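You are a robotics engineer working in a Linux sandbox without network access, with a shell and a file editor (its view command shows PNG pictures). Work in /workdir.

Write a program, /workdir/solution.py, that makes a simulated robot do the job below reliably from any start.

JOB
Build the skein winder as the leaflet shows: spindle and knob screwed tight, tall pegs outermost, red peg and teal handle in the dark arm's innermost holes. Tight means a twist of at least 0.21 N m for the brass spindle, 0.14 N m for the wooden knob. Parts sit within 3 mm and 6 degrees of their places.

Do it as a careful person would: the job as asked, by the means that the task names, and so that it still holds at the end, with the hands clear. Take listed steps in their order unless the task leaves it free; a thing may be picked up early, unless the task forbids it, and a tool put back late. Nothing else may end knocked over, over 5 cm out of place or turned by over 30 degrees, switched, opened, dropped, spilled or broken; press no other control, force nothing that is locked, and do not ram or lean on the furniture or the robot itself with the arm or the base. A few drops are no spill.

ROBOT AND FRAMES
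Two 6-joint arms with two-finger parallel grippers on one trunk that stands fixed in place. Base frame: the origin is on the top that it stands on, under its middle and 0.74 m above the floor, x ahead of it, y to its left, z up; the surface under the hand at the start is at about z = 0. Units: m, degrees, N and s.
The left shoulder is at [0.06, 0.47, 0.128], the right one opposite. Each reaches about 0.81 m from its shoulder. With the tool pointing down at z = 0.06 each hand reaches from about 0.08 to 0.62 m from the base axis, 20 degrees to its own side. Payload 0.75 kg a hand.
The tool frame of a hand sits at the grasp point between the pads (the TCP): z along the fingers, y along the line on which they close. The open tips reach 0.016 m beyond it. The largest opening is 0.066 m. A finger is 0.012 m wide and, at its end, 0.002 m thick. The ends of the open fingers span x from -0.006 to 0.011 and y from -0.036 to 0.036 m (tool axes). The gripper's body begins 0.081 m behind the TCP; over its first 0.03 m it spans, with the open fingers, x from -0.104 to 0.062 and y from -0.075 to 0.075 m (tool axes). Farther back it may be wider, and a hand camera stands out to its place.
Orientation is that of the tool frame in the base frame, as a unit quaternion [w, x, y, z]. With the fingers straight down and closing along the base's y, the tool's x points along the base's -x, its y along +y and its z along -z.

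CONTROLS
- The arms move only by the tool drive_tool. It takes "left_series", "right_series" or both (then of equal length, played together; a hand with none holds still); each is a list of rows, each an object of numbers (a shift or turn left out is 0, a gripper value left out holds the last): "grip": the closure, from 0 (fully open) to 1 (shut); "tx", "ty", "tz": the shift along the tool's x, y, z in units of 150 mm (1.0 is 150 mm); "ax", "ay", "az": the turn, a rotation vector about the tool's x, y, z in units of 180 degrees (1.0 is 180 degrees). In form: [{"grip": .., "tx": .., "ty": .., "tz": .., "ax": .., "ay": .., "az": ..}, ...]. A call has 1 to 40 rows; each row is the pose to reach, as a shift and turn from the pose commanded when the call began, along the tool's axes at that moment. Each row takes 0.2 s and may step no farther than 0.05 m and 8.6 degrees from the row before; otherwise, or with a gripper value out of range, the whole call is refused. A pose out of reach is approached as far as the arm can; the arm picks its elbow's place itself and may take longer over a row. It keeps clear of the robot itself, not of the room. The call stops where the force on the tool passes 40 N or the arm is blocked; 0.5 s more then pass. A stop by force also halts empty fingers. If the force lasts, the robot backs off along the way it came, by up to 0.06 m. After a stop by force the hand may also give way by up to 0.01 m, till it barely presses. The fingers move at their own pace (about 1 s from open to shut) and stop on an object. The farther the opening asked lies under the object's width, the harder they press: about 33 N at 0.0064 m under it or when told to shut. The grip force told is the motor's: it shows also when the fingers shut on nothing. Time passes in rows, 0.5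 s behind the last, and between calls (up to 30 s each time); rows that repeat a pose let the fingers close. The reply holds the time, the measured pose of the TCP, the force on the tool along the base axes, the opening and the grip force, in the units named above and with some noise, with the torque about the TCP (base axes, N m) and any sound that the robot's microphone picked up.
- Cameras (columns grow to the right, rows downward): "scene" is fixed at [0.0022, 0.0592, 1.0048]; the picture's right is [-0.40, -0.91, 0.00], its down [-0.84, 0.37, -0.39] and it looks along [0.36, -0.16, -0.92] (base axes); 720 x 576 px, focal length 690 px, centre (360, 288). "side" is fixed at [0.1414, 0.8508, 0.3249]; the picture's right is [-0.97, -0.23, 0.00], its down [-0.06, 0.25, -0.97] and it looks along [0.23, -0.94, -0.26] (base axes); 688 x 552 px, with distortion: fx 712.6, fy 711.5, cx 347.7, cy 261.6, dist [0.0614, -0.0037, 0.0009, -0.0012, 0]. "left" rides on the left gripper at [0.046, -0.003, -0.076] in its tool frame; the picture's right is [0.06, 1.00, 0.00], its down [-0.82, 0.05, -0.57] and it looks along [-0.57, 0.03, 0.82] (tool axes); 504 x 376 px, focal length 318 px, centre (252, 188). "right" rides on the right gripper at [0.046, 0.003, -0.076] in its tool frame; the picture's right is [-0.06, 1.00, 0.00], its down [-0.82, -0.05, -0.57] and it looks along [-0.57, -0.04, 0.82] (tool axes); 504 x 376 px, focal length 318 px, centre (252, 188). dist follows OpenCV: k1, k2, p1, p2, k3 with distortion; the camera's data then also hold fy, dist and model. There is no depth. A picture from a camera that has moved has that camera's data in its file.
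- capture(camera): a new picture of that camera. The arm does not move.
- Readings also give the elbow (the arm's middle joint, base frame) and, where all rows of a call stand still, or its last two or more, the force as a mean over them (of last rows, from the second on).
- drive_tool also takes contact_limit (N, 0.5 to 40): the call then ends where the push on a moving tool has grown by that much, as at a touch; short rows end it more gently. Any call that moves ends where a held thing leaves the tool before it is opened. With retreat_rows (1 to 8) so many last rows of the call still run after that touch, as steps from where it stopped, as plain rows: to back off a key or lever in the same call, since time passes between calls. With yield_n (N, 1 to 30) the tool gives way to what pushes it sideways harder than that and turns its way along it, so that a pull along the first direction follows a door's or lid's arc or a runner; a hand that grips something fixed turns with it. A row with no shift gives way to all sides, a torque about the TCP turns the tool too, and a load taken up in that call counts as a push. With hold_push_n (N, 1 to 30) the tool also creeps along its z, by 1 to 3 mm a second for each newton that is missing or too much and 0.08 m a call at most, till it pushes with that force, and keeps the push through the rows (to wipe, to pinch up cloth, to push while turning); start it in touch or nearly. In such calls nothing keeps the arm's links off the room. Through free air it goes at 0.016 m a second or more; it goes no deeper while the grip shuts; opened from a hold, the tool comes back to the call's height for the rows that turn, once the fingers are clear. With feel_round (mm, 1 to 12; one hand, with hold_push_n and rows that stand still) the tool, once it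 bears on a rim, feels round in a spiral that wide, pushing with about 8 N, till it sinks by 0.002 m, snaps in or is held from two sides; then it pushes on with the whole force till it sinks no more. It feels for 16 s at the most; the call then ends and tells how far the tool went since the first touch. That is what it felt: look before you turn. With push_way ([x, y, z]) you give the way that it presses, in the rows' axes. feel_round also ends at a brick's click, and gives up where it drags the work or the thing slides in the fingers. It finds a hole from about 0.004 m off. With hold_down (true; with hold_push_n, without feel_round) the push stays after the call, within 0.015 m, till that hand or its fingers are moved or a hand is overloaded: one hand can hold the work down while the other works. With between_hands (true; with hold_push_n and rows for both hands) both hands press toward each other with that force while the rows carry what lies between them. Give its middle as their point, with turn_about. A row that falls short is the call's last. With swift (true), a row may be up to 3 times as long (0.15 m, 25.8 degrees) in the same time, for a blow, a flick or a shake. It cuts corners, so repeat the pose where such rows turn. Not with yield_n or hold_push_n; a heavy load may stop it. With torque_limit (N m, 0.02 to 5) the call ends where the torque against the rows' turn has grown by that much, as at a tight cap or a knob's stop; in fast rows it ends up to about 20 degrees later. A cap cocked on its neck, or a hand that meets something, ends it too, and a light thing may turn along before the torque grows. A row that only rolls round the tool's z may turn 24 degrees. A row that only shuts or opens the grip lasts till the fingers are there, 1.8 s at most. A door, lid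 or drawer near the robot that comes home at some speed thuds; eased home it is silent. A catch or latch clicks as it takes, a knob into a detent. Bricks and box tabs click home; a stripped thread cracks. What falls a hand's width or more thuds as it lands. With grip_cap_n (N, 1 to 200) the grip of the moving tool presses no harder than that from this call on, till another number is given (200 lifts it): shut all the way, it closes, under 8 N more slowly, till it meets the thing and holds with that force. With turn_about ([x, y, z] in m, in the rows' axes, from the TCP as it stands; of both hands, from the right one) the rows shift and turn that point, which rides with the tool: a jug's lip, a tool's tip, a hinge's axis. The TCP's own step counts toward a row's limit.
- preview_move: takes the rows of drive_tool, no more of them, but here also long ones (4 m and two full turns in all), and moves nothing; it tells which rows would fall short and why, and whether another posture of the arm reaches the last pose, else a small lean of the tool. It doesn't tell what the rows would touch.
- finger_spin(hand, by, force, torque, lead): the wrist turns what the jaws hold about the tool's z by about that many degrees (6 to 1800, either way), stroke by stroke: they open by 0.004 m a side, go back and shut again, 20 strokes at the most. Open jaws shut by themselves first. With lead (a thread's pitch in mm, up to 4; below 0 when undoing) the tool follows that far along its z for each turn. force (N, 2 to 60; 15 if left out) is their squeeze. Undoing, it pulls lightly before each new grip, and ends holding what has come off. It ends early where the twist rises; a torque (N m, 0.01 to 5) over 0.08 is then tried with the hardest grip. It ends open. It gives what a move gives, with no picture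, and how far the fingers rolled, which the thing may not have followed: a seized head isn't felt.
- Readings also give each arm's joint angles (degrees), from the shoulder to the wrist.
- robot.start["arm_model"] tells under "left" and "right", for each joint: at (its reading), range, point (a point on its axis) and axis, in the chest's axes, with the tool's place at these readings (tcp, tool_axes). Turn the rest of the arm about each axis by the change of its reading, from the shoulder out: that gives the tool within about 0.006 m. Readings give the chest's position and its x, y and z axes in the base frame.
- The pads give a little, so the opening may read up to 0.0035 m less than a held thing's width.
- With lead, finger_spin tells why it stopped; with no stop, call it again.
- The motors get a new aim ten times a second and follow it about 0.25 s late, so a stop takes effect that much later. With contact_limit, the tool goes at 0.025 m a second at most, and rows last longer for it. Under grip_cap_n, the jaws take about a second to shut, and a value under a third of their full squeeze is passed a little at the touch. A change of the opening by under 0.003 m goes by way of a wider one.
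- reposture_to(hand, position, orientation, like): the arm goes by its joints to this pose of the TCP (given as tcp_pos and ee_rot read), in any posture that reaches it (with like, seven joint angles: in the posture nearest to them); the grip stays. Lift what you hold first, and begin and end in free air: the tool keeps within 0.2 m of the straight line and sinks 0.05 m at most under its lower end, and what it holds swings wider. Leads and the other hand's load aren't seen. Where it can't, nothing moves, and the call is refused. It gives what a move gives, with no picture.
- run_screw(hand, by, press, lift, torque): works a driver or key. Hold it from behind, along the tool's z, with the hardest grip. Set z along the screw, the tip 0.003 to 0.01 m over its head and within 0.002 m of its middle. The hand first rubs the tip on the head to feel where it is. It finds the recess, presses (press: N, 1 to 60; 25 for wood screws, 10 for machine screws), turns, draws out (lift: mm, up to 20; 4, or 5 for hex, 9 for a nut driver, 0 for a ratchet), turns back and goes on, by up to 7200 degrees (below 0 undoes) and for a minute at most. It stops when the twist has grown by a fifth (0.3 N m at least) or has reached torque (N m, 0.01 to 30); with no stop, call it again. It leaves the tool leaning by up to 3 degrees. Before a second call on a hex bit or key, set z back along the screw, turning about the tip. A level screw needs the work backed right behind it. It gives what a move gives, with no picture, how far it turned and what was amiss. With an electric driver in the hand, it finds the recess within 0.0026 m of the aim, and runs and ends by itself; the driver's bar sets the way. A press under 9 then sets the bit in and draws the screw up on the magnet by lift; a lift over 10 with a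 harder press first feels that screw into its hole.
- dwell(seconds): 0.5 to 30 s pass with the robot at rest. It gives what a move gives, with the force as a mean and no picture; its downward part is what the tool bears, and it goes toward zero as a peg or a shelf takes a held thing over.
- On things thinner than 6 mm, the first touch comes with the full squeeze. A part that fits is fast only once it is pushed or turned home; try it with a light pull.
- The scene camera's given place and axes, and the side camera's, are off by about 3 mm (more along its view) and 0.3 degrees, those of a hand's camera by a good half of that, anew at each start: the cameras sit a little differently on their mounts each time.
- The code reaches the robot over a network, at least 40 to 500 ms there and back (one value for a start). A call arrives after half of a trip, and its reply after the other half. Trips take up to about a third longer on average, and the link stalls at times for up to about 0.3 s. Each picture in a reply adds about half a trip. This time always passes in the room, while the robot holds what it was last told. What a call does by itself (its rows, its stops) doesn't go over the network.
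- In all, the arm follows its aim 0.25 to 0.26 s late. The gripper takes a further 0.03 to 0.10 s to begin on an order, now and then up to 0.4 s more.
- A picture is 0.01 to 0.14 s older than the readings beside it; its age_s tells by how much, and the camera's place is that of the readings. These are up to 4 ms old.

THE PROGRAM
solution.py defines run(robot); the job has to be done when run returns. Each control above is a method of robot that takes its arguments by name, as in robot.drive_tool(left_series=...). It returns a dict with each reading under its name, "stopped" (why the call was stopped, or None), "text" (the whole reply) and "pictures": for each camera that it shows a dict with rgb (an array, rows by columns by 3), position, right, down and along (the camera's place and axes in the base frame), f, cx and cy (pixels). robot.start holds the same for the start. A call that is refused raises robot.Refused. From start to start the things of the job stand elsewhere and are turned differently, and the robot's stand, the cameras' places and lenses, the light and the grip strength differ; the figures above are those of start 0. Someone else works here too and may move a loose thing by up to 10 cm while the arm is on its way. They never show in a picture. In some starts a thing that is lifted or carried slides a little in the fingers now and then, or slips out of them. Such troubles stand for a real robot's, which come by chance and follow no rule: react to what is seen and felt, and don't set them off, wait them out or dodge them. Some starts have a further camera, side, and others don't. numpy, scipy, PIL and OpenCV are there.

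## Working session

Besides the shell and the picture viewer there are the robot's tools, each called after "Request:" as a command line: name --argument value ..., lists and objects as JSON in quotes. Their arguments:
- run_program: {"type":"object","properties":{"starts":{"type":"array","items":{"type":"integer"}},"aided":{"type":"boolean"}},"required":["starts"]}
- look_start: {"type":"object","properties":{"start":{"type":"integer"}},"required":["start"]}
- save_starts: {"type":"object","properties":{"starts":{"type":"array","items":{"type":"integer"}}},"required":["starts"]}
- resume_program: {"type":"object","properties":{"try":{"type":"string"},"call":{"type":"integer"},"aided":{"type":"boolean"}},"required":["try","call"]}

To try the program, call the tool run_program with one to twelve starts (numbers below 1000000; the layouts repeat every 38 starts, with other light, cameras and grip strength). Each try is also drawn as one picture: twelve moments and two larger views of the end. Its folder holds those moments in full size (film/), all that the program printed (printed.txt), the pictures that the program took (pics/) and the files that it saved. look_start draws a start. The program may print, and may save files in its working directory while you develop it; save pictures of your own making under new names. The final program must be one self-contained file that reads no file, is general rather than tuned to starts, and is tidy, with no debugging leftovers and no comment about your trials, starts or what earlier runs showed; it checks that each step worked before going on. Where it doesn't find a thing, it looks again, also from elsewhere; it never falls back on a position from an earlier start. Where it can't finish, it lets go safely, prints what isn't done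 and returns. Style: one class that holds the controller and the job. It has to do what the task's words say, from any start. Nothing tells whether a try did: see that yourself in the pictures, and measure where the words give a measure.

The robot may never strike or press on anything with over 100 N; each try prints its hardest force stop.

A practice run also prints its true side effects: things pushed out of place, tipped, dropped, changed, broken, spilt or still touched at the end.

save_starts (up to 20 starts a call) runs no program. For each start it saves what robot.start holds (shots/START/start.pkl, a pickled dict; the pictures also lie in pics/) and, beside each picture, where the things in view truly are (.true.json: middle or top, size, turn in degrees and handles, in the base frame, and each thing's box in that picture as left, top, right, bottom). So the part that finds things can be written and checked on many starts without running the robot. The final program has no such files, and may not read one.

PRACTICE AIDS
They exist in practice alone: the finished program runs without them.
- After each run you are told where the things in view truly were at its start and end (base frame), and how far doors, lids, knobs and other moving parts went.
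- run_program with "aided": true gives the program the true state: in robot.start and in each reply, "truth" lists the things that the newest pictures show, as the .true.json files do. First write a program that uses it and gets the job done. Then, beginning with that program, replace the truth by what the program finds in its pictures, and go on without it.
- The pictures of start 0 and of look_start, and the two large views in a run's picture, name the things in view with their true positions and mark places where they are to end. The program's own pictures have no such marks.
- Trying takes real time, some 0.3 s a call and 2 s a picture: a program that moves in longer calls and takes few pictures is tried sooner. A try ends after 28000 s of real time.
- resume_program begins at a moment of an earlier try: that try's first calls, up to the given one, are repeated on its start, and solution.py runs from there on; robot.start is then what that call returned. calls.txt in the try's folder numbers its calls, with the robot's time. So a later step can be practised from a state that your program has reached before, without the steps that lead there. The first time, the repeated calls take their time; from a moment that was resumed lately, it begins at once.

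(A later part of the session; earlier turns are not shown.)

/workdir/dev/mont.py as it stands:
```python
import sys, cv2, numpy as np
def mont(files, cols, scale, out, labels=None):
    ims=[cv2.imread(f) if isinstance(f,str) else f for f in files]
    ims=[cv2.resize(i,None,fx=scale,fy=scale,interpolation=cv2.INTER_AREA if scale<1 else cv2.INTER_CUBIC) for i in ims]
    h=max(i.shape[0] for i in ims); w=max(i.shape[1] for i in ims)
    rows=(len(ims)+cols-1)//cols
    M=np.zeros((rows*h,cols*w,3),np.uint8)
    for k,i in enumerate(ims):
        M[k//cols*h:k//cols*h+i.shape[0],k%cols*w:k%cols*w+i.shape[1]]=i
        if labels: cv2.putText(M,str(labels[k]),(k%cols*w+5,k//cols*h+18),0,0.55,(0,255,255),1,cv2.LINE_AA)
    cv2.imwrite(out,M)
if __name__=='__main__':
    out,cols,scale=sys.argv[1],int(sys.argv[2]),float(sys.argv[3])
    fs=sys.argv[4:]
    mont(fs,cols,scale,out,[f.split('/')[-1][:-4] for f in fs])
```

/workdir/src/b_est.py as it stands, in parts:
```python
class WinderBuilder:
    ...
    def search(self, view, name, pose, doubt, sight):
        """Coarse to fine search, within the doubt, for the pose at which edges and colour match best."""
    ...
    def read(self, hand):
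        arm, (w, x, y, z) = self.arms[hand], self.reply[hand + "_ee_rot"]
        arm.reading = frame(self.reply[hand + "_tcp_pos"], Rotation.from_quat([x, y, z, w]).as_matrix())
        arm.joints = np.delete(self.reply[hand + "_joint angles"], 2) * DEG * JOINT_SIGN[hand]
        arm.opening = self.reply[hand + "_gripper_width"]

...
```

```bash
cd /workdir; dev/sm 025_start8; dev/sm 025_start0 | cut -c1-2500
```

```text
== /workdir/runs/025_start8/

36 PART foot right [ 0. 0. -1.] 1.0 True  | 61 T 1.2 0.2 z4.4 r-0 -0 -0 l-5/0 F-0 | 65 S 1.0 -0.5 z-0.5 r-0 0 -0 l8/0 F16 | 70 released 0.6 -0.0 z0.0 r0 0 -0 l-19/0 F-4 | 70 DONE foot t=142 | 
70 PART cross foot right [ 0. 0. -1.] 0.9 True  | 92 T -0.1 -1.7 z28.8 r-0 -0 0 l-3/0 F0 | 100 S -0.3 0.2 z0.2 r1 -0 0 l9/0 F20 | 105 released 0.2 0.1 z0.2 r0 0 0 l-14/0 F-5 | 105 DONE cross foot t=189 | 
111 PART spindle left [ 0. -0. -1.] 0.0 True  | 134 T 0.9 0.1 z26.0 r-1 0 -0 l1/1 F-2 | 141 S 0.0 1.4 z5.1 r1 1 -0 l14/1 F16 | 158 R z3.9 l3/1 F4 | 172 R z2.9 l-7/1 F-0 | 185 R z2.0 l-11/1 F-0 | 198 R z1.2 l3/1 F3 | 213 R z-0.2 l-4/1 F-0 | 225 R z-0.4 l7/1 F6 | 233 tight [0.19, 0.22, 0.33, 0.31, 0.41, 0.39]  | 239 released 0.1 0.2 z-2.4 r-1 0 0 l-7/1 F-5 | 239 DONE spindle t=414 | 
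239 PART first washer right [ 0. 0. -1.] 1.4 True  | 257 T 1.1 0.1 z40.6 r0 -0 0 l-2/0 F4 | 264 S 0.2 0.8 z3.7 r-0 1 -0 l2/0 F11 | 269 released -0.1 0.4 z0.4 r-0 -0 -0 l-15/0 F-5 | 269 DONE first washer t=463 | 
269 PART pale arm left [ 0. 0. -1.] 0.6 True  | 294 T 0.6 0.5 z36.8 r0 0 0 l-2/0 F-0 | 296 S 0.2 -0.5 z36.3 r-0 0 -0 l7/0 F-0 | 298 T 0.8 0.2 z36.9 r0 0 -0 l2/0 F-1 | 304 S 1.8 0.8 z26.3 r-0 1 0 l9/0 F5 | 307 T 0.2 0.3 z23.6 r-1 1 -0 l0/0 F-4 | 312 S 1.1 0.5 z7.5 r-1 1 -0 l7/0 F2 | 316 T -0.8 -0.4 z7.1 r-1 1 0 l2/0 F-3 | 319 S 0.7 1.0 z1.0 r-0 1 0 l8/0 F9 | 324 released 0.3 0.1 z1.0 r-0 1 -0 l1/0 F-3 | 324 DONE pale arm t=538 | 
324 PART dark arm left [ 0. 0. -1.] 0.4 True  | 347 T -0.4 0.2 z25.4 r0 0 -0 l7/6 F-2 | 354 S -1.3 -0.6 z11.3 r1 1 -0 l14/6 F8 | 361 T 1.0 1.1 z8.9 r2 1 0 l7/6 F2 | 366 S 0.2 -0.6 z-2.0 r1 1 -1 l16/6 F19 | 371 released -0.2 0.1 z0.6 r-0 0 -0 l5/6 F-4 | 371 DONE dark arm t=599 | 
371 PART second washer right [ 0. 0. -1.] 1.3 True  | 393 T 0.5 0.2 z20.3 r0 -0 0 l-2/0 F2 | 397 S 0.1 2.0 z12.2 r-0 1 0 l10/0 F14 | 404 T -1.3 -2.0 z9.0 r-0 1 -0 l-0/0 F0 | 408 S 0.3 -1.3 z3.9 r-0 0 0 l12/0 F22 | 413 released -0.1 -0.5 z0.7 r0 -0 -0 l-16/0 F-5 | 413 DONE second washer t=662 | 
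416 PART knob right [ 0. 0. -1.] 0.4 True  | 437 T 0.8 -0.0 z16.9 r-0 -0 -0 l-1/0 F3 | 441 S 0.9 -1.4 z7.9 r-0 1 -0 l10/0 F14 | 453 R z7.4 l-13/0 F-0 | 466 R z6.7 l-0/0 F8 | 480 R z5.8 l-12/0 F-0 | 493 R z5.0 l-10/0 F2 | 504 R z4.3 l-11/0 F2 | 518 R z3.2 l0/0 F2 | 533 R z2.3 l-2/0 F4 | 546 R z1.8 l6/0 F-0 | 548 tight [0.27]  | 554 released -0.1 -0.0 z1.1 r0 -0 0 l-11/0 F-4 | 554 DONE knob t=916 | 
554 PART tall peg 1 right [ 0. 0. -1.] 0.0 True  | 579 T 1.1 0.6 z17.0 r-0 -0 0 l4/5 F2 | 588 S 5.7 5.0 z-13.5 r-0 -1 0 l15/5 F29 | 589 push 6.0 4.8 z-13.7 r-0 -1 0 l21/5 F30 | 590 push 1.8 1.9 z-28.5 r-1 1 0 l16/5 F25 | 595 released 0.2 0.2 z2.1 r1 -1 -0 l-2/5 F-5 | 595 DONE tall peg 1 t=978 | 
595 PART tall peg 2 right [ 0.41 0. -0.91] 0.9 True  | 612 SETBACK the winder is not where it was  | 624 SETBACK the winder is not where it was  | 628 SETBACK there is no room for the tall peg 2  | 629 SETBACK there is no room for the tall peg 2  | 630 SETBACK there is no room for the tall peg 2  | 
630 EXC Setback('gave up') build:1514 < run:9 < run:66 | 
== /workdir/runs/025_start0/

29 PART foot left [ 0. 0. -1.] 0.8 True  | 52 T 1.8 0.9 z10.1 r0 -0 -1 l6/9 F3 | 55 S 2.1 1.0 z9.8 r-0 -0 -1 l17/9 F18 | 62 T 2.1 1.5 z10.0 r-0 -0 0 l11/9 F9 | 63 S 1.9 1.4 z9.9 r-0 -0 -0 l16/9 F16 | 69 T 1.4 2.1 z10.0 r0 -0 -0 l10/9 F15 | 72 S 1.8 3.2 z9.7 r0 -1 -0 l18/9 F16 | 79 T 0.3 0.5 z10.1 r-0 -0 0 l12/9 F12 | 80 S 0.4 1.0 z10.0 r-0 -0 0 l17/9 F16 | 83 T 1.4 2.6 z9.8 r0 -1 0 l11/9 F13 | 84 S 1.7 3.2 z9.7 r0 -1 0 l16/9 F16 | 87 T 0.5 1.6 z10.3 r-0 -0 0 l10/9 F8 | 91 S 0.1 1.1 z9.7 r-1 -0 0 l18/9 F20 | 98 T 1.0 2.6 z9.9 r0 -0 -0 l13/9 F16 | 99 S 1.4 2.8 z9.9 r0 -0 -0 l17/9 F15 | 110 T 1.6 3.0 z15.7 r1 -1 -0 l-6/0 F-1 | 113 S 2.0 4.7 z15.0 r1 -1 -0 l8/0 F4 | 120 T 2.2 2.5 z14.5 r1 -0 -0 l1/0 F0 | 123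 S 1.7 2.0 z12.6 r1 -0 -0 l8/0 F5 | 130 T 2.0 3.4 z12.7 r1 -1 -0 l2/0 F1 | 133 S 2.3 4.2 z10.2 r1 -1 -0 l8/0 F5 | 140 T 0.6 1.1 z10.4 r-0 -0 1 l1/0 F2 | 142 S 1.0 2.4 z10.2 r0 -0 1 l8/0 F5 | 148 T 1.3 3.1 z10.3 r1 -0 -0 l2/0 F1 | 150 S 1.5 3.8 z10.4 r1 -0 -1 l8/0 F7 | 157 T 1.1 1.5 z10.3 r0 -0 -1 l3/0 F1 | 158 S 0.9 1.7 z10.2 r0 -0 -1 l8/0 F11 | 165 T 1.0 0.8 z10.4 r0 -0 0 l2/0 F1 | 166 S 1.0 1.1 z10.4 r0 -0 0 l7/0 F8 | 175 T 1.8 3.4 z16.3 r1 4 -0 l5/5 F2 | 178 S 2.2 4.1 z13.2 r1 4 -0 l14/5 F10 | 185 T 1.5 2.3 z13.1 r1 4 -0 l7/5 F4 | 187 S 1.7 2.4 z13.0 r1 4 -0 l13/5 F10 | 190 T 1.5 2.0 z13.1 r0 4 0 l6/5 F4 | 192 S 2.1 3.0 z12.8 r0 4 0 l13/5 F11 | 195 T 1.7 1.9 z12.7 r0 4 0 l7/5 F7 | 197 S 0.8 1.1 z13.0 r-0 4 1 l14/5 F11 | 200 T 1.6 2.7 z12.9 r0 4 0 l7/5 F7 | 201 S 1.9 3.5 z12.9 r1 4 -0 l13/5 F11 | 208 T 0.2 2.1 z12.8 r0 4 0 l8/5 F7 | 210 S 0.4 3.7 z12.7 r1 4 0 l14/5 F15 | 217 T 0.5 2.5 z12.9 r0 4 0 l8/5 F7 | 219 S 0.6 1.3 z13.1 r-0 4 1 l13/5 F12 | 221 SETBACK there is no room for the foot  | 237 T 2.0 2.7 z14.2 r1 6 -0 l7/7 F4 | 239 S 2.3 2.9 z13.7 r1 6 1 l15/7 F10 | 246 T 1.7 3.0 z13.8 r1 6 -0 l8/7 F8 | 248 S 1.8 3.4 z13.7 r1 6 -0 l15/7 F14 | 255 T 0.7 2.6 z13.8 r0 6 -0 l9/7 F10 | 257 S 0.8 3.1 z13.7 r0 6 -0 l16/7 F14 | 264 T 0.7 2.5 z13.9 r0 6 0 l9/7 F10 | 265 S 0.8 2.8 z13.7 r0 6 0 l15/7 F15 | 269 T 1.7 3.2 z13.8 r1 6 0 l10/7 F12 | 270 S 1.9 3.6 z13.4 r1 6 0 l15/7 F14 | 277 T 0.3 1.3 z13.8 r-0 6 -0 l9/7 F6 | 279 S 0.3 1.7 z13.7 r-0 6 -0 l15/7 F13 | 286 T 1.2 1.9 z13.7 r0 6 0 l10/7 F12 | 287 S 1.7 2.4 z13.7 r0 6 0 l15/7 F13 | 289 SETBACK there is no room for the foot  | 293 SETBACK there is no room for the foot  | 294 SETBACK there is no room for the foot  | 295 SETBACK there is no room for the foot  | 
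295 EXC Setback('gave up') build:1514 < run:9 < run:66 | 
```

```bash
cd /workdir; dev/sm 025_start4 0 9999 | grep -v -E '^[0-9]+ PART (foot|cross|first|second)' | cut -c1-900; dev/sm 025_start5 | tail -3 | cut -c1-600; dev/lg 025_start8 570 625; ls runs/025_start0/o_00[3-5]* runs/025_start8/o_0[56][6-9]* runs/025_start8/o_06*
```

```text
== /workdir/runs/025_start4/

110 PART spindle left [ 0. -0. -1.] 0.0 True  | 126 T 0.4 -0.9 z21.2 r0 0 -0 l2/5 F-0 | 132 S 0.4 -0.1 z4.6 r0 0 -0 l15/5 F14 | 147 R z3.9 l4/5 F3 | 161 R z3.1 l-4/5 F-0 | 176 R z1.9 l-6/5 F-0 | 193 R z0.8 l-8/5 F1 | 206 R z-0.3 l-2/5 F-1 | 221 R z-0.6 l3/5 F4 | 233 tight [0.15, 0.1, 0.05, 0.17, 0.25, 0.23, 0.29, 0.29, 0.39, 0.44]  | 239 released 0.4 -0.0 z-1.5 r-0 1 -0 l-11/5 F-4 | 239 DONE spindle t=402 | 
268 PART pale arm left [ 0. 0. -1.] 0.4 True  | 294 T 0.8 0.1 z32.2 r0 -0 -0 l-11/0 F-1 | 305 S -0.4 -0.7 z0.0 r-1 2 -0 l8/0 F6 | 310 released 0.2 -0.0 z0.4 r0 1 -0 l6/0 F-4 | 310 DONE pale arm t=508 | 
310 PART dark arm left [ 0. 0. -1.] 0.4 True  | 328 T 0.8 -0.6 z30.7 r-1 -0 -0 l8/7 F3 | 336 S 0.1 -0.8 z-1.8 r0 0 -1 l16/7 F12 | 341 released 0.1 -0.0 z0.0 r-0 -0 -0 l-8/7 F-4 | 341 DONE dark arm t=553 | 
371 PART knob right [ 0. 0. -1.] 0.5 True  | 389 T -0.3 0.6 z16.8 r1 -0 -0 l0/2 F2 | 395 S 0.3 0.8 z6.4 r-0 -0 -1 l12/2 F16 | 412 R z7.3 l-9/2 F0 | 423 R z6.9 l-8/2 F1 | 436 R z6.3 l2/2 F5 | 450 R z5.4 l1/2 F2 | 461 R z4.4 l1/2 F4 | 475 R z3.7 l1/2 F5 | 490 R z3.0 l0/2 F2 | 506 R z2.0 l-6/2 F0 | 515 tight [0.14, 0.08, 0.16, 0.04, 0.18, 0.31, 0.34]  | 521 released -0.0 -0.0 z1.3 r0 0 0 l-10/2 F-4 | 521 DONE knob t=846 | 
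521 PART tall peg 1 right [ 0. 0. -1.] 0.0 True  | 543 T 0.9 1.3 z18.5 r0 -0 0 l3/4 F2 | 568 S -5.1 -11.1 z-90.9 r-5 5 0 l13/4 F25 | 569 push -6.8 -14.8 z-94.7 r-6 6 1 l16/4 F32 | 570 STOP  4 (right hand): the force on the tool passed its limit at 40 N (the readings are from after the stop) | 570 push -9.7 -25.9 z-100.8 r-7 7 0 l0/4 F11 | 575 released 0.1 0.1 z-1.0 r-0 1 0 l-7/4 F-5 | 575 DONE tall peg 1 t=918 | 
575 PART tall peg 2 right [ 0.11 0.39 -0.91] 0.9 True  | 588 SETBACK the winder is not where it was  | 597 SETBACK there is no room for the tall peg 2  | 598 SETBACK there is no room for the tall peg 2  | 599 SETBACK there is no room for the tall peg 2  | 600 SETBACK there is no room for the tall peg 2  | 
600 EXC Setback('gave up') build:1514 < run:9 < run:66 | 
407 PART knob right [-0.11 -0.39 -0.91] 5.0 False  | 408 STOP None | 408 SETBACK the right arm was stopped on its way: it is out of reach  | 
413 PART knob right [-0.11 -0.39 -0.91] 5.0 False  | 414 STOP None | 414 SETBACK the right arm was stopped on its way: it is out of reach  | 
414 EXC Setback('gave up') build:1514 < run:9 < run:66 | 
572 LOOK right [ 0.1 -0.1 0.2] bod:0.82/0 ta1:0.54/7 ta2:0.81/1 ta4:0.94/0 ta3?:0.45/0
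575 LOOK right [ 0.1 -0.2 -0. ] pam:0.82/1 ta1!:0.56/16 bod:0.80/1 dam:0.90/3 crt?:0.48/4 reg:0.75/5 fot?:0.55/4
577 LOOK right [-0. 0.1 -0.1] ta1:0.49/0 bod:0.73/1 pam:0.76/1 dam:0.83/2 crt?:0.49/5 reg:0.78/4 fot?:0.47/1
579 . trimmed 1.1 0.6 z17.0 r-0 -0 0 l4/5 F2
588 . sunk 5.7 5.0 z-13.5 r-0 -1 0 l15/5 F29
589 . push 6.0 4.8 z-13.7 r-0 -1 0 l21/5 F30
590 . push 1.8 1.9 z-28.5 r-1 1 0 l16/5 F25
595 LOOK right [-0.1 -0.1 0. ] pam:0.75/2 dam:0.84/3 ta1:0.61/5 bod:0.72/1 reg:0.68/6 knb:0.82/12 crt?:0.60/2
595 . released 0.2 0.2 z2.1 r1 -1 -0 l-2/5 F-5
595 DONE tall peg 1 t=978
595 . PART tall peg 2 right [ 0.41 0. -0.91] 0.9 True 
598 LOOK right [-0.2 -0.1 -0.1] ta2:0.72/0 ta3:0.75/2 bod:0.96/1 ta4:0.85/1
601 LOOK right [-0.1 0.1 -0. ] ta2:0.67/1 ta3:0.71/1 bod:0.97/1 ta4:0.74/4
610 LOOK right [-0.2 0.2 0.7] ta2:0.68/14 ta3:0.72/2 bod:0.97/1 ta4?:0.87/2
612 LOOK right [-0.2 0.2 0.1] ta2:0.79/6
612 . SETBACK the winder is not where it was 
616 LOOK scene [-0.1 -0. -0.3] bod:0.88/0 ta3:0.73/1 ta4:0.77/2 reg:0.67/5 ta2:0.85/4 hae:0.94/0
619 LOOK left [-0.4 -0.2 0.4] bod:0.66/1 reg!:0.05/51 hae:0.87/2
624 LOOK right [-0.5 -0.1 -0.1] ta2:0.60/1 reg:0.71/7
624 . SETBACK the winder is not where it was 
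runs/025_start0/o_0032_left.jpg
runs/025_start0/o_0035_left.jpg
runs/025_start0/o_0041_left.jpg
runs/025_start0/o_0044_left.jpg
runs/025_start0/o_0046_left.jpg
runs/025_start8/o_0560_right.jpg
runs/025_start8/o_0572_right.jpg
runs/025_start8/o_0575_right.jpg
runs/025_start8/o_0577_right.jpg
runs/025_start8/o_0595_right.jpg
runs/025_start8/o_0598_right.jpg
runs/025_start8/o_0601_right.jpg
runs/025_start8/o_0610_right.jpg
runs/025_start8/o_0612_right.jpg
runs/025_start8/o_0616_scene.jpg
runs/025_start8/o_0619_left.jpg
runs/025_start8/o_0624_right.jpg
runs/025_start8/o_0628_scene.jpg
runs/025_start8/o_0629_scene.jpg
runs/025_start8/o_0630_scene.jpg
```

```bash
cd /workdir; python3 dev/mont.py dev/v.png 3 0.62 runs/025_start8/o_0577_right.jpg runs/025_start8/o_0595_right.jpg runs/025_start8/o_0612_right.jpg runs/025_start8/o_0624_right.jpg runs/025_start0/o_0046_left.jpg runs/025_start4/o_0575_right.jpg; grep -E '^(58[0-9]|590) ' runs/025_start8/calls.log | cut -c1-60 | head -3; python3 - <<'EOF'
import re
for st,lo,hi in ((8,577,592),(4,543,572)):
    txt=open(f'/workdir/runs/025_start{st}/calls.log').read()
    for blk in re.split(r'\n(?=\d+ (?:drive|capture))',txt):
        n=int(blk.split()[0])
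        if lo<=n<=hi and 'drive' in blk[:20] and (st==8 or n%2==0):
            g=lambda k:re.search(k+r': (.*)',blk).group(1)
            print(n,g('right_tcp_pos'),g('right_ft_force'),g('right_gripper_width'))
EOF
```

```text
580 drive_tool {'right_series': 2} :: t: 960.5
581 drive_tool {'right_series': 2} :: t: 961.6
582 drive_tool {'right_series': 2} :: t: 962.8
578 [0.2287, -0.1471, 0.1712] [0.3, 1.1, 2.7] 0.0169
579 [0.2277, -0.1473, 0.1708] [1.5, 1.7, 2.2] 0.0169
580 [0.227, -0.1472, 0.1673] [0.8, 0.7, 2.4] 0.0169
581 [0.2266, -0.1472, 0.162] [0.0, -0.3, 2.2] 0.0169
582 [0.2265, -0.1472, 0.1567] [0.1, 1.1, 2.9] 0.0169
583 [0.2269, -0.1464, 0.1502] [0.5, 0.8, 4.3] 0.0169
584 [0.2266, -0.1465, 0.1451] [1.5, 1.4, 3.7] 0.0169
585 [0.2269, -0.1461, 0.1434] [0.2, -0.6, 10.5] 0.0169
586 [0.2283, -0.1444, 0.1418] [1.5, 0.5, 22.2] 0.0169
587 [0.229, -0.1427, 0.1411] [1.7, 1.2, 26.0] 0.0169
588 [0.2293, -0.1421, 0.1403] [1.4, 0.7, 28.8] 0.0169
589 [0.2293, -0.1421, 0.14] [-1.5, -3.5, 29.6] 0.0169
590 [0.229, -0.1431, 0.1253] [0.3, -0.4, 24.7] 0.0132
591 [0.2286, -0.1439, 0.1263] [2.4, 5.6, 8.2] 0.0128
592 [0.2271, -0.1465, 0.1238] [2.4, 2.2, 2.6] 0.0268
544 [0.1877, -0.1558, 0.1629] [-0.5, -0.4, 1.6] 0.0169
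546 [0.1885, -0.1555, 0.1526] [-0.7, -0.8, 1.4] 0.0169
548 [0.1886, -0.1548, 0.1419] [-0.7, 0.9, 3.0] 0.0169
550 [0.1899, -0.1526, 0.1372] [0.7, 2.3, 17.6] 0.0169
552 [0.1895, -0.1539, 0.1274] [-2.0, -5.6, 16.1] 0.0138
554 [0.1897, -0.1534, 0.1217] [-0.9, -3.9, 15.7] 0.0133
556 [0.1903, -0.1534, 0.1142] [-1.0, -2.7, 16.4] 0.0125
558 [0.1899, -0.1534, 0.1048] [0.5, -1.3, 17.6] 0.0126
560 [0.19, -0.154, 0.0949] [0.7, 0.2, 17.1] 0.0126
562 [0.1897, -0.1545, 0.0845] [1.0, 1.4, 18.9] 0.0126
564 [0.1898, -0.1558, 0.0731] [0.4, -0.3, 18.1] 0.0126
566 [0.1892, -0.156, 0.0607] [-0.8, -0.2, 18.5] 0.0125
568 [0.1902, -0.1577, 0.0568] [-1.6, -9.4, 24.6] 0.0125
570 [0.1955, -0.168, 0.0464] [-1.9, -5.1, 11.1] 0.0128
572 [0.2003, -0.17, 0.0487] [0.3, -6.2, 9.9] 0.0267
```

View /workdir/dev/v.png

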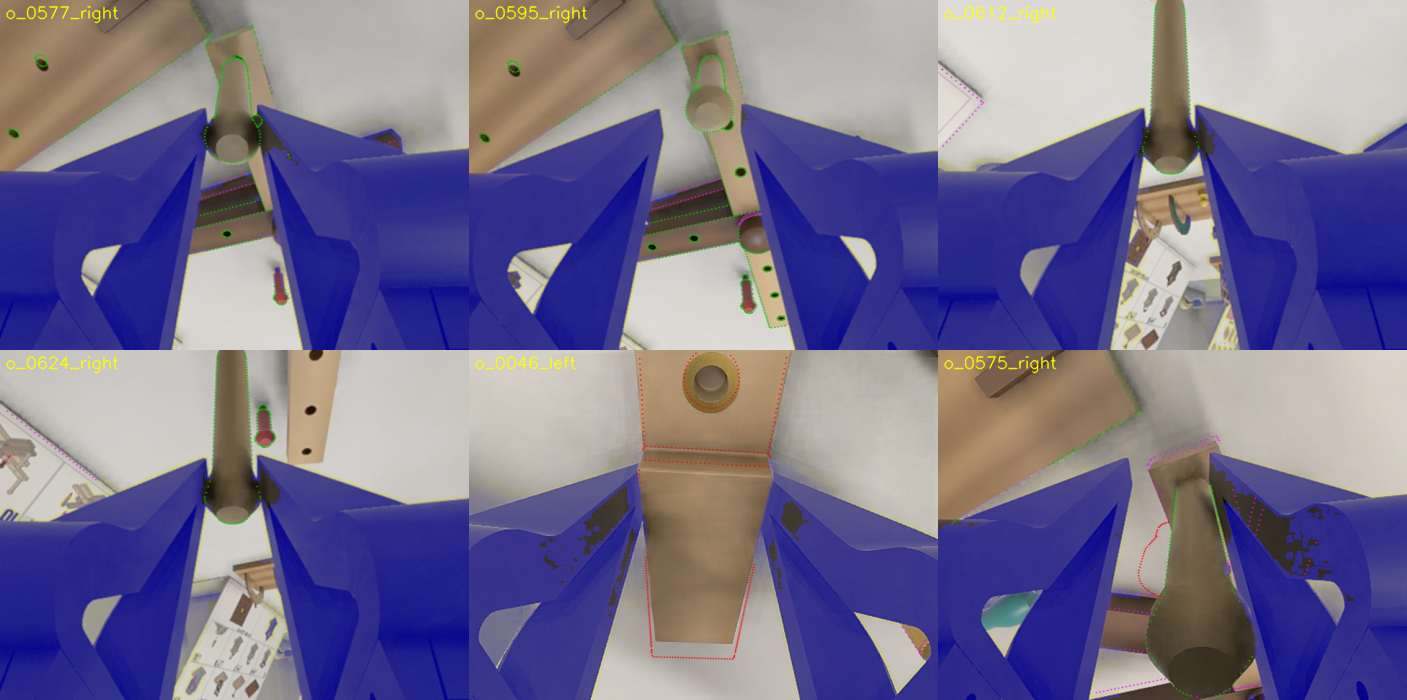

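```bash
cd /workdir; dev/lg 025_start0 29 110 | grep -v -E 'trimmed|sunk'; ls runs/025_start0/pics | head -20 | tr '\n' ' '; python3 dev/mont.py dev/v.png 3 0.62 runs/025_start0/o_0035_left.jpg runs/025_start0/o_0041_left.jpg runs/025_start0/o_0044_left.jpg; grep -A40 '^408 ' runs/025_start5/calls.log | grep -v -E '^left' | head -16 | cut -c1-300; dev/sm 025_start5 370 410 | cut -c1-700
```

```text
29 . PART foot left [ 0. 0. -1.] 0.8 True 
32 LOOK left [-0. 0.7 -0.3] fot:0.76/5
35 LOOK left [ 0.3 0.4 -1.2] fot:0.70/2
41 LOOK left [ 0. 0.3 -0. ] fot:0.54/1
44 LOOK left [ 0.3 0.2 -1. ] fot:0.56/2 crt?:0.45/4
46 LOOK left [ 0.2 -0.1 -0.4] fot!:0.58/1153 spe?:0.76/2
104 LOOK left [ 0.5 0.2 -0.1] fot:0.60/17 crt?:0.35/0
106 LOOK left [-0.1 0.2 0. ] fot!:0.58/399
000_left.json 000_left.png 000_right.json 000_right.png 000_scene.json 000_scene.png 000_side.json 000_side.png 004_scene.json 004_scene.png 008_left.json 008_left.png 011_left.json 011_left.png 014_left.json 014_left.png 017_left.json 017_left.png 020_left.json 020_left.png 408 drive_tool {'right_series': 38} :: t: 763.7
right_tcp_pos: [0.4277, -0.1959, 0.2745]
right_ee_rot: [0.092, 0.53, 0.834, -0.125]
right_ft_force: [4.8, 4.6, 5.3]
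right_ft_torque: [-0.08, 0.19, -0.02]
right_gripper_width: 0.0659
right_finger_force: 0.0
right_joint angles: [42.7, 35.5, 0.0, 29.5, -17.0, 125.2, 98.9]
right_elbow: [0.2266, -0.3194, 0.3378]
right hand out of reach, approached as far as the arm can: row 22 (row 22: joint 5 at its end (1 is at the shoulder); short by 0.001 m and 4.0 degrees)
right joints allow a turn about the tool's z of: [70.0, -270.0]
chest position: [0.0001, -0.0001, 0.1281]
chest axes: [[1.0, 0.0, 0.0], [0.0, 1.0, 0.0], [0.0, 0.0, 1.0]]
409 drive_tool {'right_series': 24} :: t: 769.4
right_tcp_pos: [0.2546, -0.4452, 0.2703]
right_ee_rot: [0.003, 0.004, 1.0, -0.026]
== /workdir/runs/025_start5/
377 T 0.3 0.3 z18.5 r-0 0 0 l4/5 F2 | 381 S 0.9 -1.0 z3.7 r-0 1 0 l8/5 F13 | 386 released -0.3 -0.0 z-0.2 r0 -0 -0 l-8/5 F-5 | 386 DONE second washer t=650 | 
388 PART knob right [-0.11 -0.39 -0.91] 5.0 False  | 389 STOP None | 389 SETBACK the right arm was stopped on its way: it is out of reach  | 
394 PART knob right [-0.11 -0.39 -0.91] 5.0 False  | 395 STOP None | 395 SETBACK the right arm was stopped on its way: it is out of reach  | 
400 PART knob right [-0.11 -0.39 -0.91] 5.0 False  | 401 STOP None | 401 SETBACK the right arm was stopped on its way: it is out of reach  | 
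407 PART knob right [-0.11 -0.39 -0.91] 5.0 False  | 408 STOP None | 408 SETBACK the right arm was stopped on its way: it is out of reach  | 
```

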